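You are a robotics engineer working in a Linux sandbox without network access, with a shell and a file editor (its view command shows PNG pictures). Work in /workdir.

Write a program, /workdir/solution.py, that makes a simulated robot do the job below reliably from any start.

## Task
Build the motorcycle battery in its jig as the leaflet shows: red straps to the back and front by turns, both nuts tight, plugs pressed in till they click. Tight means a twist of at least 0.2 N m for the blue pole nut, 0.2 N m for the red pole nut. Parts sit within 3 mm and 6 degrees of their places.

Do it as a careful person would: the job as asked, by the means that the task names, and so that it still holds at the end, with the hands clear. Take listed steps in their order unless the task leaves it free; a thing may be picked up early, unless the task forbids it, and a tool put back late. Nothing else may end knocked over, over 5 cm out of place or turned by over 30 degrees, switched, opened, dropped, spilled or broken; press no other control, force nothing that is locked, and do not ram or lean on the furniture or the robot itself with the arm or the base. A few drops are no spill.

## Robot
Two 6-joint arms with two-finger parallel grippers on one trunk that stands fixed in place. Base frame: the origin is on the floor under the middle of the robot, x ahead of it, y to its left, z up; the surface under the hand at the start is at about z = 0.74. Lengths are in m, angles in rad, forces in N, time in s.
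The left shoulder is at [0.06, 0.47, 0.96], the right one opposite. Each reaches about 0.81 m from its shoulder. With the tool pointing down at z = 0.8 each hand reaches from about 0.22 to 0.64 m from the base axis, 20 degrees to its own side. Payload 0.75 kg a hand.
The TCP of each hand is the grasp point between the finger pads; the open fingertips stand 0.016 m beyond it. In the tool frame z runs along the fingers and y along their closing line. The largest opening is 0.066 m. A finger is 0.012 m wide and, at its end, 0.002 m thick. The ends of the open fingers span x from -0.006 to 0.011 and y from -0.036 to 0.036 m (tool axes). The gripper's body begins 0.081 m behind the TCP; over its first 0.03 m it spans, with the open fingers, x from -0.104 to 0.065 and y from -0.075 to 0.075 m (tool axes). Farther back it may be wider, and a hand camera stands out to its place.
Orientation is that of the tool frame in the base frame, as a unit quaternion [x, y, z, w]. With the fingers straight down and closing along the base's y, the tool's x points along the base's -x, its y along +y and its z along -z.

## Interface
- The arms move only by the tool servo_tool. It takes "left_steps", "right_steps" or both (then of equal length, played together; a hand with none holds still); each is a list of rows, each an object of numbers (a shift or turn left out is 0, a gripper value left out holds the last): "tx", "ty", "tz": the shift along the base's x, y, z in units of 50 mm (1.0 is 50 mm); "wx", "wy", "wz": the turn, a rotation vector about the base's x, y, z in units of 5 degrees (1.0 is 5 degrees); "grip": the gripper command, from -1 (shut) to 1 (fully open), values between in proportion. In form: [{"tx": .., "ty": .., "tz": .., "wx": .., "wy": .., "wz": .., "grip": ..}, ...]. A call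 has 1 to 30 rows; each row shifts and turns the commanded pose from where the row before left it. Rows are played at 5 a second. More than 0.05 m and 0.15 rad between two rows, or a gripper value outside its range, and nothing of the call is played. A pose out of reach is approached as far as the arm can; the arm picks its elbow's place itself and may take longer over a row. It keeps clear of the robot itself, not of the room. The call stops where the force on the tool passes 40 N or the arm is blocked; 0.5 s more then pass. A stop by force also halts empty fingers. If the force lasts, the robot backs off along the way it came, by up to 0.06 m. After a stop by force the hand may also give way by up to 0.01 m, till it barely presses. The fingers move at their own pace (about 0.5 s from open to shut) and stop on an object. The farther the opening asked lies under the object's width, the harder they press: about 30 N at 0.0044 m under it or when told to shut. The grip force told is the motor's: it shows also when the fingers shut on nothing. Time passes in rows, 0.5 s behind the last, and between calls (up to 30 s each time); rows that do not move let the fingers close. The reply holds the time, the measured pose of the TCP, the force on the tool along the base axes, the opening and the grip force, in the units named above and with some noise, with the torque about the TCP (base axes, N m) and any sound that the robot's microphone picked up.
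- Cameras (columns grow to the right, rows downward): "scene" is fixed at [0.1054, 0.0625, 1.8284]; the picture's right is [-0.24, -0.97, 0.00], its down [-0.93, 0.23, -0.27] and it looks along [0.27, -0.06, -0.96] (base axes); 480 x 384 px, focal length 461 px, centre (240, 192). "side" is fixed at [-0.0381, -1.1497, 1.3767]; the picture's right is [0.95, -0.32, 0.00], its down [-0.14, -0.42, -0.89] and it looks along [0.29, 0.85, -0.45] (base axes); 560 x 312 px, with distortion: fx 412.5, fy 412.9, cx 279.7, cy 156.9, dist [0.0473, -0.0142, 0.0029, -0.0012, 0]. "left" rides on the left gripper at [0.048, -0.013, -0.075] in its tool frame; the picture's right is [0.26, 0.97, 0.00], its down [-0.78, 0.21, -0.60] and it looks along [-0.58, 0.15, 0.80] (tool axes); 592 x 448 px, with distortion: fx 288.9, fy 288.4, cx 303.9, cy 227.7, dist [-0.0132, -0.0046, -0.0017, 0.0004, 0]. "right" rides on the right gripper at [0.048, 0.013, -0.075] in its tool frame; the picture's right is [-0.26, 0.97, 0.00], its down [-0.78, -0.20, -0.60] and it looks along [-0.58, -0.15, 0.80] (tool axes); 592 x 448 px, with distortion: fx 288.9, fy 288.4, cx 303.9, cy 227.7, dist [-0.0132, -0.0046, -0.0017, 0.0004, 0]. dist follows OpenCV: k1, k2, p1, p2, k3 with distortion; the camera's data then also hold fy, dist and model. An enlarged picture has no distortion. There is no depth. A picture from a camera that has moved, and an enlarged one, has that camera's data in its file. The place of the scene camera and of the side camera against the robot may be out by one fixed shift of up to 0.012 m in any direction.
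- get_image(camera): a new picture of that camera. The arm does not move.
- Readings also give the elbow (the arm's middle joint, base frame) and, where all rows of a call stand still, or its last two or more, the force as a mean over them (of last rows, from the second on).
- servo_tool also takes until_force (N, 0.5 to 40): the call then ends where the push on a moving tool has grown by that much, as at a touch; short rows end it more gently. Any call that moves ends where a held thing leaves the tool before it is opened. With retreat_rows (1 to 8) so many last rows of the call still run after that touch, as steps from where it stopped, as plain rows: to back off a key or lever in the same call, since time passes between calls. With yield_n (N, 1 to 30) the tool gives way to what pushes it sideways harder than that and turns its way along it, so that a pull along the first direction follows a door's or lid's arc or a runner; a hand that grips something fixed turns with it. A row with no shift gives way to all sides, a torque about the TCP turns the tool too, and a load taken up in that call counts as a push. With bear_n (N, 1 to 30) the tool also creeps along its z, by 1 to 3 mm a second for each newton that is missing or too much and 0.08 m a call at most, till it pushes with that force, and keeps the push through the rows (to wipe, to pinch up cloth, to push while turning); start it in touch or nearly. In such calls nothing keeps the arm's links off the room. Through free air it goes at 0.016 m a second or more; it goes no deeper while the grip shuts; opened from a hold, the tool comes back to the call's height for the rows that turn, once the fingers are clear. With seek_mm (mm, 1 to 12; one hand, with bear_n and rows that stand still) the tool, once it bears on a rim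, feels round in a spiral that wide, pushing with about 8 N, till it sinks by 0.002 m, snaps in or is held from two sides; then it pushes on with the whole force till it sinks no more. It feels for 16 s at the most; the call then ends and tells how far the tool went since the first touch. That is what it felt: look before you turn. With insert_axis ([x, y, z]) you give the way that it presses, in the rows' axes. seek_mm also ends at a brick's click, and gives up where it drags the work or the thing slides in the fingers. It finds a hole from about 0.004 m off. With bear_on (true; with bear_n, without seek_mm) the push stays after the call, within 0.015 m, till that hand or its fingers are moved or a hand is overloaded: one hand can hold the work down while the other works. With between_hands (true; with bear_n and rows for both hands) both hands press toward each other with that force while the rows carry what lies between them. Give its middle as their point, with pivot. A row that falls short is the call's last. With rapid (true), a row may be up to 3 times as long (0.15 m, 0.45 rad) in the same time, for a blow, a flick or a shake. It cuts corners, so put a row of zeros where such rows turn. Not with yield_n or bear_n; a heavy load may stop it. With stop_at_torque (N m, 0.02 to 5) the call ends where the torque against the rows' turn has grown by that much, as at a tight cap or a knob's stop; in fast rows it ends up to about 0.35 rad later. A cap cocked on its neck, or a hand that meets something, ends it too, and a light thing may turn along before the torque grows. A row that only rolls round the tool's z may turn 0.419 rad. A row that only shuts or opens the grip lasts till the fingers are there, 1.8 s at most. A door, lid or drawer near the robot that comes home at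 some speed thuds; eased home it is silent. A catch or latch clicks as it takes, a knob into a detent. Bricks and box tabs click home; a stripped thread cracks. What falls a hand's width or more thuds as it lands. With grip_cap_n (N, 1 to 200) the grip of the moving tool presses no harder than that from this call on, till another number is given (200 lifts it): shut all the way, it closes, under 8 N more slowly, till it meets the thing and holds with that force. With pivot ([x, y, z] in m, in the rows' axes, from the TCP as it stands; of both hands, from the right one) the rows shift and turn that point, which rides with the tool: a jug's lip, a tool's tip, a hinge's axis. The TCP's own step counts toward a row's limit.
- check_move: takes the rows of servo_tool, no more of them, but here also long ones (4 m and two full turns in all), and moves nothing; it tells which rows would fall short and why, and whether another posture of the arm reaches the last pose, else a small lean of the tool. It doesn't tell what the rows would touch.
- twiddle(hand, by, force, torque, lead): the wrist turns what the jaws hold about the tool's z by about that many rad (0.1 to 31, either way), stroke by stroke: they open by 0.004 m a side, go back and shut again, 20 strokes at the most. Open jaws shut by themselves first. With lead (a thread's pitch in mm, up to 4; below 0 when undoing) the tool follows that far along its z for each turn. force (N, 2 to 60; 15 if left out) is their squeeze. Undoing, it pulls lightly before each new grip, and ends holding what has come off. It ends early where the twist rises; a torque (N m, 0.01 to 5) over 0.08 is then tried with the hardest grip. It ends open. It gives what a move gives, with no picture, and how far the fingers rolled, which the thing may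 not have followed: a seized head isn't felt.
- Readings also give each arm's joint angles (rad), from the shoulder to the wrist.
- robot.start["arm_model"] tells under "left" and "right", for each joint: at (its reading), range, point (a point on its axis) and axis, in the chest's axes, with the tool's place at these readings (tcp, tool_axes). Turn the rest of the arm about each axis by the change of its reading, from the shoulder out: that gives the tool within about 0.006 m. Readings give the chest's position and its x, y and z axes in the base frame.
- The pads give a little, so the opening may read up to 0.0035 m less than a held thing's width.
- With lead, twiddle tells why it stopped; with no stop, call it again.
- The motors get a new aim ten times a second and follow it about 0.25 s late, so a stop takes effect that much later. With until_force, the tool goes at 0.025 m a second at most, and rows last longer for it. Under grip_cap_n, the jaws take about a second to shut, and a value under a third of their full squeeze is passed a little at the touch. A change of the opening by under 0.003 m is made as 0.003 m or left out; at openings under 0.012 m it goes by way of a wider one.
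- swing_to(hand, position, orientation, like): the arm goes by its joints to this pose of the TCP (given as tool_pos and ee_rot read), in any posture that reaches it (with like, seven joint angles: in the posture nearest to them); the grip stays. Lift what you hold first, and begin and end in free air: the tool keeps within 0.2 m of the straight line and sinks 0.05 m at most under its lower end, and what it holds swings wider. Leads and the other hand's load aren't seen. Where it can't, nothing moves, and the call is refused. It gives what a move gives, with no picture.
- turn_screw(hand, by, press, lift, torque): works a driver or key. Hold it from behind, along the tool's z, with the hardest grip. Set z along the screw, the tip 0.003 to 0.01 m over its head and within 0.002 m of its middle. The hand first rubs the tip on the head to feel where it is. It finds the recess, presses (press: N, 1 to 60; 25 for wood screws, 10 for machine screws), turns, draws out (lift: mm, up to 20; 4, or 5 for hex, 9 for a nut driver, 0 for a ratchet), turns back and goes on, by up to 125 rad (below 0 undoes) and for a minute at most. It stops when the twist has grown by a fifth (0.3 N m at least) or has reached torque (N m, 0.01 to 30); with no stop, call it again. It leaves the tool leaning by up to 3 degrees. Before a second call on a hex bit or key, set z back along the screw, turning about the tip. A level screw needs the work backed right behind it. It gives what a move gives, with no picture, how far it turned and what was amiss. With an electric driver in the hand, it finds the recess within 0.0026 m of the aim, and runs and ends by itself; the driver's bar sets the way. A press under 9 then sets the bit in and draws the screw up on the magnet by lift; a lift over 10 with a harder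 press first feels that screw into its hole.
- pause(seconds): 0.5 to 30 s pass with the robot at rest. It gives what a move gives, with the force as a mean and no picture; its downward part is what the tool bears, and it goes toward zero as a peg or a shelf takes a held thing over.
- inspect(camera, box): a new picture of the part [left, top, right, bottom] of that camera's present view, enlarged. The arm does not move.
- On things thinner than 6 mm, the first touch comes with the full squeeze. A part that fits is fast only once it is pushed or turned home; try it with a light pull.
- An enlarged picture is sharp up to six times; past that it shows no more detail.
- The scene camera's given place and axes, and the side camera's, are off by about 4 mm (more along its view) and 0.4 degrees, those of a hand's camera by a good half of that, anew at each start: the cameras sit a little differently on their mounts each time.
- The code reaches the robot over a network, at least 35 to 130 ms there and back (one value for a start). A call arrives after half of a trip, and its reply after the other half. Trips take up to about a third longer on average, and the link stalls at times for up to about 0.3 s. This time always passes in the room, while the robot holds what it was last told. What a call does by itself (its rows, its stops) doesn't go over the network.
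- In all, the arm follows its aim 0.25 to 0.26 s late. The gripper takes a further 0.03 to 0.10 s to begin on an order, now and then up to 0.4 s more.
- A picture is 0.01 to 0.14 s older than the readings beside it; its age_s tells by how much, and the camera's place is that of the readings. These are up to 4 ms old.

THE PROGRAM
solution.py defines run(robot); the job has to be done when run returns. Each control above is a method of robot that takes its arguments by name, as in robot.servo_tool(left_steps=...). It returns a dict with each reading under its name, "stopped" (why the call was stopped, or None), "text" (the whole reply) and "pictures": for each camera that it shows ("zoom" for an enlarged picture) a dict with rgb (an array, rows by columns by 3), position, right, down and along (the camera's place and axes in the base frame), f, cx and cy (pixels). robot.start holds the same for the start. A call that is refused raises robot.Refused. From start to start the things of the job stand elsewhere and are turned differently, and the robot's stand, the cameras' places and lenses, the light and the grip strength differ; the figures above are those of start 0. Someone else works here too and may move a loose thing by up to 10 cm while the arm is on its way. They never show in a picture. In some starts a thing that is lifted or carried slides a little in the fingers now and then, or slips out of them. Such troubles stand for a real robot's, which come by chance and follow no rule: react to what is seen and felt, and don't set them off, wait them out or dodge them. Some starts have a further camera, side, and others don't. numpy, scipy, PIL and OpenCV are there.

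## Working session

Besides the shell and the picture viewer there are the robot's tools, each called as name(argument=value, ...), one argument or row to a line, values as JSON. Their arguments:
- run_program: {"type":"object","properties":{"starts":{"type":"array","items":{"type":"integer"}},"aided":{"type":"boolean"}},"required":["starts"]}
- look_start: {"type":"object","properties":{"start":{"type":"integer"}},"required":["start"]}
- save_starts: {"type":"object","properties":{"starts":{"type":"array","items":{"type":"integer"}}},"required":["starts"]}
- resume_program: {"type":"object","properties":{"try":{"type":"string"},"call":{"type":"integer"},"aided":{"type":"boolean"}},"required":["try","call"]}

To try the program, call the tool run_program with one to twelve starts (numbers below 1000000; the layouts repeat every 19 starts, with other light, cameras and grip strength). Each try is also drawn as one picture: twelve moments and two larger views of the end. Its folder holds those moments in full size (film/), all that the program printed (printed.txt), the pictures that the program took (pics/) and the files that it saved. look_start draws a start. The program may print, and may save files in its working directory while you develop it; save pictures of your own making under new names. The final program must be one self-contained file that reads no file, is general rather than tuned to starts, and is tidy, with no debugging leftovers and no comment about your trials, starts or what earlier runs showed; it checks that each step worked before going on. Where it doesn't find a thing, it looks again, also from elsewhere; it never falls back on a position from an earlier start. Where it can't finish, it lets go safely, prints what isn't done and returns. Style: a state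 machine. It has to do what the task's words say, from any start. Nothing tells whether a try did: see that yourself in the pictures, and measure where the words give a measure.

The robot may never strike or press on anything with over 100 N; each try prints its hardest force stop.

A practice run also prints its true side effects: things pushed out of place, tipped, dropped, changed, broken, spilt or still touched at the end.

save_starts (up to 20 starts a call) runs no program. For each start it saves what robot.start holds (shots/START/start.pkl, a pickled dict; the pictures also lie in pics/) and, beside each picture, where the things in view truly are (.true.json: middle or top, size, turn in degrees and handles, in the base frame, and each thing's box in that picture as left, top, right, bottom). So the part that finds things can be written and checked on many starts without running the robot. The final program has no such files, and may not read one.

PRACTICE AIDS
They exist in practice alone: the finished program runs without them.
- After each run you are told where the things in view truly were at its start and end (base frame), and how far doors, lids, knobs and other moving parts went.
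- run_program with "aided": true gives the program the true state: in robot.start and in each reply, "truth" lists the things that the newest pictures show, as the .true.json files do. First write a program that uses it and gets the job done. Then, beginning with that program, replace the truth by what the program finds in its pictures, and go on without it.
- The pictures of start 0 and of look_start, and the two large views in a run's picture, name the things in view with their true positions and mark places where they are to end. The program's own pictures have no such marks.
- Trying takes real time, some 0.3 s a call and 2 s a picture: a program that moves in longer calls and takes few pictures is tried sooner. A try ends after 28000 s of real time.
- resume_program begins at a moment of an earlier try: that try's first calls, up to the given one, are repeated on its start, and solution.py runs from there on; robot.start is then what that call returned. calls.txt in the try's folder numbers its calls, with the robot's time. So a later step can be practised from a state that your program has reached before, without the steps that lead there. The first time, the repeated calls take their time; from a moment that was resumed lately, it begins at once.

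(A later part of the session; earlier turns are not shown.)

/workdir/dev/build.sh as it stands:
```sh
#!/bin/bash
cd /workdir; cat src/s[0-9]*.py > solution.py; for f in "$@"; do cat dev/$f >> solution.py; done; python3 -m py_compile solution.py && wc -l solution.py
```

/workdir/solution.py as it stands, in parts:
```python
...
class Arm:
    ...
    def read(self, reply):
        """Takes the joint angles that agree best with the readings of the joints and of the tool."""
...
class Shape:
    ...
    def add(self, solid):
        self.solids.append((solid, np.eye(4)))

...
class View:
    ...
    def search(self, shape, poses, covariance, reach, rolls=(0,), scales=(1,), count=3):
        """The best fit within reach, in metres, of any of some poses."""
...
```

```bash
cd /workdir; awk 'length>120 {print FILENAME":"FNR": "$0}' src/*.py; python3 -m pyflakes --version 2>&1 | head -1; dev/build.sh; python3 - <<'EOF'
import ast,re
t=open('/workdir/solution.py').read(); tree=ast.parse(t)
names=set()
for n in ast.walk(tree):
    if isinstance(n,(ast.FunctionDef,ast.ClassDef)): names.add(n.name)
    if isinstance(n,ast.Name) and isinstance(n.ctx,ast.Store) and n.id.isupper(): names.add(n.id)
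    if isinstance(n,ast.Attribute) and isinstance(n.ctx,ast.Store): names.add(n.attr)
    if isinstance(n,(ast.Import,ast.ImportFrom)): names|={a.asname or a.name for a in n.names}
print([n for n in sorted(names) if len(re.findall(r'\b'+n+r'\b',t))<2])
print([n for n in sorted(names) if len(re.findall(r'\.'+n+r'\b',t))==1 and not re.search(r'def '+n,t)])
EOF
```

```text
src/s2_arm.py:240:                 A = np.r_[self.jacobian(self.q, now[:3, 3]) / allowed[:, None], np.diag(0.15 / 0.003 * FRICTION / 0.004)]
src/s3_vision.py:258:                 BLUE: b - np.maximum(r, g), YELLOW: np.minimum(r, g) - b - np.abs(r - g) / 2}[colour] / (r + g + b + 0.2)
src/s4_models.py:157: RACK = Holder(6 * MM, box((-0.04, -0.024, -0.006), (0.04, 0.024, 0.026)), box((-0.04, -0.011, -0.006), (0.04, 0.011, 0.07)))
src/s4_models.py:158: TRAY = Holder(7 * MM, box((-0.02, -0.02, -0.007), (0.02, 0.02, 0.0105)), box((-0.02, -0.02, -0.007), (0.02, 0.02, 0.01)))
src/s4_models.py:229:     Kind(name, group_shape(post), BY_STRAPS, (RED, 19, 0, 104), ((90, 0, 0), (-90, 0, 0), (0, 90, 0), (0, -90, 0)), RACK, None)
src/s4_models.py:258:     steps = [Step(f'{kind.name} in cell {cell + 1}', kind, frame((0, CELL_Y[cell], CASE_FLOOR), rot_z(cell % 2 * np.pi)),
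src/s4_models.py:266:     return steps + [Step(f'plug in cell {cell + 1}', PLUG, frame((RIDGE_X, CELL_Y[cell], 126 * MM)), 11 * MM, 5 * MM, 1.7 * MM)
src/s5_look.py:95:     poses = on_table(case[0, 3] + np.arange(0.12, 0.35, 0.07), case[1, 3] + np.arange(-0.21, 0.22, 0.07), range(-27, 28, 3))
src/s5_look.py:153:     spots = table.case[:3, 3] + list(itertools.product(np.arange(-0.22, 0.33, 0.025), np.arange(-0.6, 0.6, 0.025), [0.01]))
src/s5_look.py:161:                 view.blockers = [(hand_shadow(MAX_OPENING), tool, 2 * MM), (CASE, table.case, 0.01), (LEAFLET, table.leaflet, 0)]
src/s6_plan.py:9: HAND_BODY = [Solid([oblong((-x, x), (-y, y), z) for x, y in ((0.021, 0.076), (0.033, 0.01)) for z in (-0.112, -0.0795)]),
src/s6_plan.py:46:         return tuple(np.moveaxis(np.clip((points[..., :2] - self.CORNER) / self.CELL, 0, self.SIZE - 1).astype(int), -1, 0))
src/s6_plan.py:81:                     self.holders.solids.append((holder.screen if holder is TRAY else holder.solid, inverse(frame(foot, self.case[:3, :3]))))
src/s6_plan.py:99:         return [other for other in self.parts if other is not part and other.kind.round and not (other.fitted or other.supplied)
src/s6_plan.py:105:         return [(shape, pose, 0.3 * MM) for shape, pose in things + [(CASE, self.case), (LEAFLET, self.leaflet), (self.holders, np.eye(4))]
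src/s6_plan.py:191:         """The angle by which the part is off upright about the line between the fingers, if it swings back by itself."""
src/s6_plan.py:289:             reach, grasp = inverse(part.pose) @ start.reach(grip, *grip.holds[i], lean), grip.grasp(*grip.holds[i], lean)
src/s6_plan.py:334:             moves = [best_move(arms, start, spot) for spot in table.free_spots(part, np.eye(4)) if distance(spot) > 0.13]
src/s6_plan.py:365:             efforts = [effort if effort == np.inf else max(effort, during.effort(arm, SHUT, moved(hand, first + gap + shift), 0.15))
src/s6_plan.py:373:                 yield Move(then + min(efforts) / 3, arm, part, SHUT, 0, 0, reach, reach, moved(part.pose, gap + shift), False)
src/s6_plan.py:393:     return best if best.arm else min((move for part in parts if not part.supplied for move in pushes(table, arms, part)),
src/s7_skills.py:55:         """Goes to a height above a pose: with a load by a low way if there is one, or else over the top of everything."""
src/s7_skills.py:73:         if all(relief.headroom(apply(tool, load)).min() > 6 * MM and self.strain(tool) < 1 and trunk_gap(self, tool) > 0.008
src/s7_skills.py:173:         path = [moved(tool, rot(t * swing) @ spoke - spoke + t * (TABLE - pose[2, 3]) * UP * (pose[2, 3] < TABLE + 0.012))
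src/s8_job.py:136:             for part in [part for part in self.table.parts if part.kind.colour == self.steps[0].kind.colour and not part.fitted]:
python3.13: No module named pyflakes
2265 solution.py
['NOT_GREEN', 'blocked', 'check', 'choose', 'find_fixtures', 'finish', 'lost', 'pick', 'run', 'set_down', 'survey', 'tighten']
['BLOCKED', 'CALIBRATE', 'CORNER', 'FIND_FIXTURES', 'FIT', 'LOST', 'PICK', 'PUSH', 'force']
```

```bash
cd /workdir; ls; wc -l src/*.py solution.py; cat dev/build.sh; awk 'length>120 {print FILENAME": "FNR}' src/*.py
```

```text
__pycache__
dev
mont.py
pics
runs
shots
solution.py
src
src_old1
src_old2
src_old3
src_old4
src_old5
src_old6
src_old7
start0
   164 src/s1_geometry.py
   243 src/s2_arm.py
   270 src/s3_vision.py
   267 src/s4_models.py
   257 src/s5_look.py
   408 src/s6_plan.py
   296 src/s7_skills.py
   360 src/s8_job.py
  2265 solution.py
  4530 total
#!/bin/bash
cd /workdir; cat src/s[0-9]*.py > solution.py; for f in "$@"; do cat dev/$f >> solution.py; done; python3 -m py_compile solution.py && wc -l solution.py
src/s2_arm.py: 240
src/s3_vision.py: 258
src/s4_models.py: 157
src/s4_models.py: 158
src/s4_models.py: 229
src/s4_models.py: 258
src/s4_models.py: 266
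src/s5_look.py: 95
src/s5_look.py: 153
src/s5_look.py: 161
src/s6_plan.py: 9
src/s6_plan.py: 46
src/s6_plan.py: 81
src/s6_plan.py: 99
src/s6_plan.py: 105
src/s6_plan.py: 191
src/s6_plan.py: 289
src/s6_plan.py: 334
src/s6_plan.py: 365
src/s6_plan.py: 373
src/s6_plan.py: 393
src/s7_skills.py: 55
src/s7_skills.py: 73
src/s7_skills.py: 173
src/s8_job.py: 136
```

```bash
cd /workdir; cat src/s1_geometry.py src/s2_arm.py
```

```text
import enum
import functools
import itertools
from collections import Counter, namedtuple

import cv2
import numpy as np
from numpy.lib.stride_tricks import sliding_window_view
from scipy.linalg import block_diag
from scipy.ndimage import distance_transform_edt, gaussian_filter1d, maximum_filter1d
from scipy.spatial import ConvexHull
from scipy.spatial.transform import Rotation

MM = 0.001
DEG = np.pi / 180
UP = np.array([0.0, 0.0, 1.0])
TABLE = 0.74


# ---------------------------------------------------------------- geometry

def rot_y(a):
    return np.array([[np.cos(a), 0, np.sin(a)], [0, 1, 0], [-np.sin(a), 0, np.cos(a)]])


def rot_z(a):
    return np.array([[np.cos(a), -np.sin(a), 0], [np.sin(a), np.cos(a), 0], [0, 0, 1]])


def rot(vector):
    return cv2.Rodrigues(np.array(vector, float))[0]


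def rotvec(R):
    return Rotation.from_matrix(R).as_rotvec()


def unit(v):
    return v / (np.linalg.norm(v, axis=-1, keepdims=True) + 1e-12)


def skew(v):
    return np.array([[0, -v[2], v[1]], [v[2], 0, -v[0]], [-v[1], v[0], 0]])


def frame(position=(0, 0, 0), R=None):
    T = np.eye(4)
    T[:3, 3] = position
    if R is not None:
        T[:3, :3] = R
    return T


def inverse(T):
    return frame(-T[:3, :3].T @ T[:3, 3], T[:3, :3].T)


def apply(T, points):
    return np.asarray(points) @ T[:3, :3].T + T[:3, 3]


def moved(T, shift):
    return frame(shift) @ T


def raised(T, height):
    return moved(T, height * UP)


def twist(x):
    return frame(x[:3], rot(x[3:]))


def untwist(T):
    return np.r_[T[:3, 3], rotvec(T[:3, :3])]


def adjoint(T):
    """Carries a twist from T's own axes into those of its parent."""
    R = T[:3, :3]
    return np.block([[R, skew(T[:3, 3]) @ R], [np.zeros((3, 3)), R]])


def difference(A, B):
    """Shift and turn, in world axes, that lead from frame B to frame A."""
    return np.r_[A[:3, 3] - B[:3, 3], rotvec(A[:3, :3] @ B[:3, :3].T)]


def blend(A, B, t):
    d = difference(B, A) * t
    return frame(A[:3, 3] + d[:3], rot(d[3:]) @ A[:3, :3])


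def tilt_of(T):
    return np.arccos(np.clip(T[2, 2], -1, 1))


def hand_axes(yaw, lean):
    """Fingers down and closing level; a positive lean lays the hand over toward its camera."""
    return rot_z(yaw) @ rot_y(np.pi - lean)


def spread(shift, turn):
    """Covariance of a pose from its standard deviations, each a number or three."""
    return np.diag(np.r_[np.broadcast_to(shift, 3), np.broadcast_to(turn, 3)] ** 2)


def carried(T, covariance):
    """A covariance given in T's own axes, told in those of its parent."""
    return adjoint(T) @ covariance @ adjoint(T).T


def turned_about(point, R):
    return frame(point, R) @ frame(-np.asarray(point))


class Solid:
    """The convex hull of some points."""

    def __init__(self, points):
        self.points = np.array(points, float).reshape(-1, 3)
        hull = ConvexHull(self.points)
        planes, self.triangles = hull.equations, self.points[hull.simplices]
        self.planes = planes[np.unique(np.round(planes, 5), axis=0, return_index=True)[1]]

    def distance(self, points):
        return (points @ self.planes[:, :3].T + self.planes[:, 3]).max(-1)

    def cloud(self, spacing=4 * MM):
        """Points all over its surface."""
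        points = []
        for a, b, c in self.triangles:
            n = int(np.linalg.norm([a - b, b - c, c - a], axis=1).max() / spacing) + 1
            i, j = np.triu_indices(n + 1)
            points.append(a + np.outer(i / n, b - a) + np.outer(1 - j / n, c - a))
        points = np.concatenate(points)
        return points[np.unique(np.round(points / spacing), axis=0, return_index=True)[1]]

    def hides(self, points, eye, margin=0.0):
        a = points @ self.planes[:, :3].T + self.planes[:, 3] - margin
        b = self.planes[:, :3] @ eye + self.planes[:, 3] - margin
        with np.errstate(divide='ignore', invalid='ignore'):
            t = a / (a - b)
        enter = np.where(a > 0, np.where(b > 0, 2, t), 0).max(1)
        leave = np.where((b > 0) & (a <= 0), t, 1).min(1)
        return enter < leave


def box(low, high):
    return Solid(list(itertools.product(*zip(low, high))))


def polygon(x, y, z, radius, corners=24):
    a = np.arange(corners) * 2 * np.pi / corners
    return np.c_[x + radius * np.cos(a), y + radius * np.sin(a), np.full(corners, z)]


def oblong(x, y, z):
    return np.array([(x[0], y[0], z), (x[1], y[0], z), (x[1], y[1], z), (x[0], y[1], z)])


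def column(x, y, radius, bottom, top):
    return Solid([polygon(x, y, z, radius, 12) for z in (bottom, top)])


# ---------------------------------------------------------------- one arm

UPPER_ARM, ELBOW_ANGLE, FOREARM, HAND = 0.30585, 0.19595, 0.3, 0.1997
MAX_OPENING = 0.066
FRICTION = np.array([3.2, 12.0, 6.5, 2.6, 3.0, 2.4]) * 1e-3     # rad by which each joint trails
DROOP = np.array([0, 2.6, 2.0, 10.0, 8.0, 0]) * 1e-3            # rad by which it sinks for each N m

# What the readings leave out: joint offsets, sag, stand, link lengths and camera mount.
OFFSET, SAG, STAND, LENGTH, MOUNT = np.s_[0:6], np.s_[6:12], np.s_[12:15], np.s_[15:17], np.s_[17:23]
ERROR_SIZES = np.r_[[0.04] * 6, 1e-6, 0.002, 0.003, 0.01, 0.012, 1e-6, [0.012] * 3, [0.002] * 2,
                    0.003, 0.003, 0.004, [0.005] * 3]


class Lost(Exception):
    """The part is no longer between the fingers."""


class Blocked(Exception):
    """The hand did not get where it was sent."""


class Arm:
    """Kinematics, calibration and motion of one arm. Poses are true poses, not read ones."""

    def __init__(self, robot, name):
        self.robot, self.name = robot, name
        self.side = -1 if name == 'left' else 1
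        start = robot.start
        self.shoulder = np.add(start['chest position'], start['arm_model'][name]['point'][1])
        self.errors = np.zeros(len(ERROR_SIZES))
        self.doubt = np.diag(ERROR_SIZES ** 2)
        self.sightings = []
        self.lag = np.zeros(6)
        self.clicked = False
        self.read(start)
        self.mount = inverse(self.chain(self.q)[0]) @ told_pose(start['pictures'][name])
        self.lens = self.mount

    def chain(self, q, stretch=(0, 0)):
        """The tool's pose, and a point on and the axis of each joint."""
        waist = rot_z(self.side * q[0])
        elbow = self.shoulder + waist @ rot_y(q[1] + ELBOW_ANGLE)[:, 2] * (UPPER_ARM + stretch[0])
        forearm = waist @ rot_y(q[1] + q[2])
        wrist = elbow + forearm[:, 2] * (FOREARM + stretch[1])
        fork = forearm @ rot_z(self.side * q[3])
        R = fork @ rot_y(q[4]) @ rot_z(self.side * q[5])
        points = np.array([self.shoulder, self.shoulder, elbow, wrist, wrist, wrist])
        axes = np.array([self.side * UP, waist[:, 1], waist[:, 1],
                         self.side * forearm[:, 2], fork[:, 1], self.side * R[:, 2]])
        return frame(wrist + R[:, 2] * HAND, R), points, axes

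    def jacobian(self, q, point):
        _, points, axes = self.chain(q)
        return np.c_[np.cross(axes, point - points), axes].T

    def weight_torques(self, q):
        tool, points, axes = self.chain(q)
        centres = np.array([0.3 * points[1] + 0.7 * points[2], 0.4 * points[2] + 0.6 * points[3],
                            apply(tool, (-0.012, 0, -0.12))])
        borne = np.array([[8, 7, 7.4]] * 2 + [[0, 7, 7.4]] + [[0, 0, 7.4]] * 3)
        levers = borne @ centres - borne.sum(1)[:, None] * points
        return levers[:, 0] * axes[:, 1] - levers[:, 1] * axes[:, 0]

    def solve(self, tool):
        """The joint angles of the ideal arm for a pose; one too far is approached."""
        wrist = tool[:3, 3] - tool[:3, 2] * HAND - self.shoulder
        d = min(np.linalg.norm(wrist), UPPER_ARM + FOREARM - 0.003)
        heading = np.arctan2(wrist[1], wrist[0])
        fall = np.arctan2(np.hypot(*wrist[:2]), wrist[2])
        upper = fall - np.arccos((UPPER_ARM ** 2 + d * d - FOREARM ** 2) / (2 * UPPER_ARM * d))
        lower = fall + np.arccos((FOREARM ** 2 + d * d - UPPER_ARM ** 2) / (2 * FOREARM * d))
        M = (rot_z(heading) @ rot_y(lower)).T @ tool[:3, :3]
        return np.array([self.side * heading, upper - ELBOW_ANGLE, lower - upper + ELBOW_ANGLE,
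                         self.side * np.arctan2(M[1, 2], M[0, 2]), np.arccos(np.clip(M[2, 2], -1, 1)),
                         self.side * np.arctan2(M[2, 1], -M[2, 0])])

    def bend(self, q):
        return self.errors[OFFSET] + self.errors[SAG] * self.weight_torques(q)

    def camera(self, q=None):
        q = self.q if q is None else q
        flange = self.chain(q + self.bend(q), self.errors[LENGTH])[0]
        return moved(flange, self.errors[STAND]) @ twist(self.errors[MOUNT]) @ self.mount

    def tool(self, q=None):
        return self.camera(q) @ inverse(self.lens)

    def flange(self, tool):
        return moved(tool @ self.lens @ inverse(twist(self.errors[MOUNT]) @ self.mount), -self.errors[STAND])

    def joints_for(self, tool):
        """The joint readings at which the tool truly has this pose."""
        flange = self.flange(tool)
        q = self.solve(flange)
        q = self.solve(moved(flange, self.chain(q)[0][:3, 3] - self.chain(q, self.errors[LENGTH])[0][:3, 3]))
        return q - self.bend(q - self.errors[OFFSET])

    def stretch(self, tool):
        """How far the wrist is from the shoulder."""
        flange = self.flange(tool)
        return np.linalg.norm(flange[:3, 3] - flange[:3, 2] * HAND - self.shoulder) - self.errors[LENGTH].sum()

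    def strain(self, tool):
        """0 for an easy pose, 1 or more for one at the arm's limits."""
        stretch = self.stretch(tool)
        if not 0.2 < stretch < 0.6:
            return 9.0
        q = self.joints_for(tool)
        return max(0, (stretch - 0.55) / 0.048, (q[1] - 1.08) / 0.115, (q[2] - 2.6) / 0.3, (abs(q[3]) - 1.3) / 0.6,
                   (0.55 - q[4]) / 0.3, (q[4] - 2.0) / 0.13, (abs(q[5]) - 2.6) / 0.35)

    # Calibration

    def sensitivity(self, q):
        """How the camera shifts and turns, in world axes, with each of the errors."""
        flange, points, axes = self.chain(q + self.bend(q))
        eye = apply(flange, self.mount[:3, 3])
        joints = self.jacobian(q + self.bend(q), eye)
        shifts = np.c_[np.eye(3), unit(points[2] - points[1]), unit(points[3] - points[2])]
        return np.c_[joints, joints * self.weight_torques(q), np.r_[shifts, 0 * shifts],
                     adjoint(moved(flange, -eye))]

    def calibrate(self):
        """Fits the errors to the sightings: joint readings, the camera's pose seen there, its covariance."""
        for _ in range(3):
            information = np.diag(ERROR_SIZES ** -2.0)
            pull = -information @ self.errors
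            for q, camera, covariance in self.sightings:
                miss = difference(camera, self.camera(q))
                weight = np.linalg.inv(covariance + spread(0.4 * MM, 0.1 * DEG))
                if len(self.sightings) > 4:
                    weight = weight / (1 + miss @ weight @ miss / 30)
                J = self.sensitivity(q)
                information += J.T @ weight @ J
                pull += J.T @ weight @ miss
            self.errors += np.linalg.solve(information, pull)
        self.doubt = np.linalg.inv(information)

    def camera_covariance(self):
        J = self.sensitivity(self.q)
        return J @ self.doubt @ J.T + spread(0.5 * MM, 0.15 * DEG)

    # Motion

    def read(self, reply):
        """Takes the joint angles that agree best with the readings of the joints and of the tool."""
        self.reply = reply
        q = np.delete(np.array(reply[self.name + '_joint angles'], float), 2)
        tool = frame(reply[self.name + '_tool_pos'], Rotation.from_quat(reply[self.name + '_ee_rot']).as_matrix())
        trust = np.repeat([1 / 0.13, 1 / 0.9], 3)
        A = np.r_[self.jacobian(q, tool[:3, 3]) * trust[:, None], np.eye(6) / 0.6]
        self.q = q + np.linalg.lstsq(A, np.r_[difference(tool, self.chain(q)[0]) * trust, np.zeros(6)], rcond=None)[0]
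        self.opening = reply[self.name + '_opening']
        self.force = np.array(reply[self.name + '_contact_force'])
        self.torque = np.array(reply[self.name + '_torque'])

    def command(self, q, lag):
        return self.chain(q + lag - DROOP * self.weight_torques(q))[0]

    def rows_between(self, A, B):
        step = difference(B, A)
        count = int(max(np.linalg.norm(step[:3]) / 0.048, np.linalg.norm(step[3:]) / 0.145)) + 1
        values = np.r_[step[:3] / 0.05, step[3:] / (5 * DEG)] / count
        return [dict(zip(('tx', 'ty', 'tz', 'wx', 'wy', 'wz'), map(float, values))) for _ in range(count)]

    def servo(self, rows, **options):
        """Tells whether all rows were played."""
        self.read(self.robot.servo_tool(**{self.name + '_steps': rows}, **options))
        text = self.reply['text']
        self.clicked |= any(sound in text.partition('heard')[2] for sound in ('snap', 'click'))
        if not self.reply['stopped'] and 'out of reach' not in text:
            return True
        self.lag = np.zeros(6)
        if 'left the tool' in text:
            raise Lost
        return False

    def play(self, path, touching=False, **options):
        """Passes through joint readings, a row each, leading every joint by what it trails."""
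        q, lag, way = self.q.copy(), self.lag.copy(), np.zeros(6)
        last = self.command(q, lag)
        rows = []
        for target in path:
            moving = np.abs(target - q) > 0.0008
            way = np.where(moving, np.sign(target - q), way)
            lag = np.where(way != 0, way * FRICTION, np.clip(lag, -FRICTION, FRICTION))
            q = np.where(moving, target, q)
            aim = self.command(q, lag)
            rows += self.rows_between(last, aim)
            last = aim
        for k in range(0, len(rows), 30):
            if not self.servo(rows[k:k + 30], **options):
                return False
        self.lag = lag + q - self.q
        if not touching:
            self.lag = np.clip(self.lag, -FRICTION, FRICTION)
        return True

    def line(self, goal, step=0.03, start=None):
        """Joint readings along the straight way to a pose."""
        start = self.tool() if start is None else start
        d = difference(goal, start)
        count = int(max(np.linalg.norm(d[:3]) / step, np.linalg.norm(d[3:]) / (4 * step))) + 1
        return [self.joints_for(blend(start, goal, k / count)) for k in range(1, count + 1)]

    def sweep(self, goal, low=np.zeros(3), **options):
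        """A long way by the joints, on which a point of the tool does not sink below the straight line."""
        q0, q1 = self.q, self.joints_for(goal)
        A, B = self.chain(q0)[0], self.chain(q1)[0]
        turns = np.abs(q1 - q0)
        count = int(max(np.linalg.norm(B[:3, 3] - A[:3, 3]) / 0.036, turns[3:].sum() / 0.2, turns.max() / 0.13)) + 2
        path = []
        for t in np.arange(1, count + 1) / count:
            q = (1 - t) * q0 + t * q1
            tool = self.chain(q)[0]
            dip = ((1 - t) * apply(A, low) + t * apply(B, low) - apply(tool, low))[2]
            path.append(np.r_[self.solve(raised(tool, dip))[:3], q[3:]] if dip > 0.002 else q)
        return self.play(path + path[-1:] * 2, **options)

    def go(self, goal, step=0.03, rest=1, **options):
        path = self.line(goal, step)
        return self.play(path + path[-1:] * rest, **options)

    def grip(self, opening, **options):
        """Moves the fingers alone."""
        row = {'grip': float(np.clip(2 * opening / MAX_OPENING - 1, -1, 1))}
        before = self.q
        self.servo([row], **options)
        self.lag += before - self.q

    def align(self, goal, allowed, point=np.zeros(3), tries=6):
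        """Corrects the pose till a point of the tool is within the allowed shifts and turns of its place."""
        for attempt in range(tries + 1):
            now = self.tool() @ frame(point)
            miss = difference(goal @ frame(point), now) / allowed
            if np.hypot(*miss[:2]) < 1 and np.abs(miss).max() < 1:
                return True
            if attempt < tries:
                A = np.r_[self.jacobian(self.q, now[:3, 3]) / allowed[:, None], np.diag(0.15 / 0.003 * FRICTION / 0.004)]
                self.play([self.q + np.linalg.lstsq(A, np.r_[miss, np.zeros(6)], rcond=None)[0]] * 2)
        return False
```

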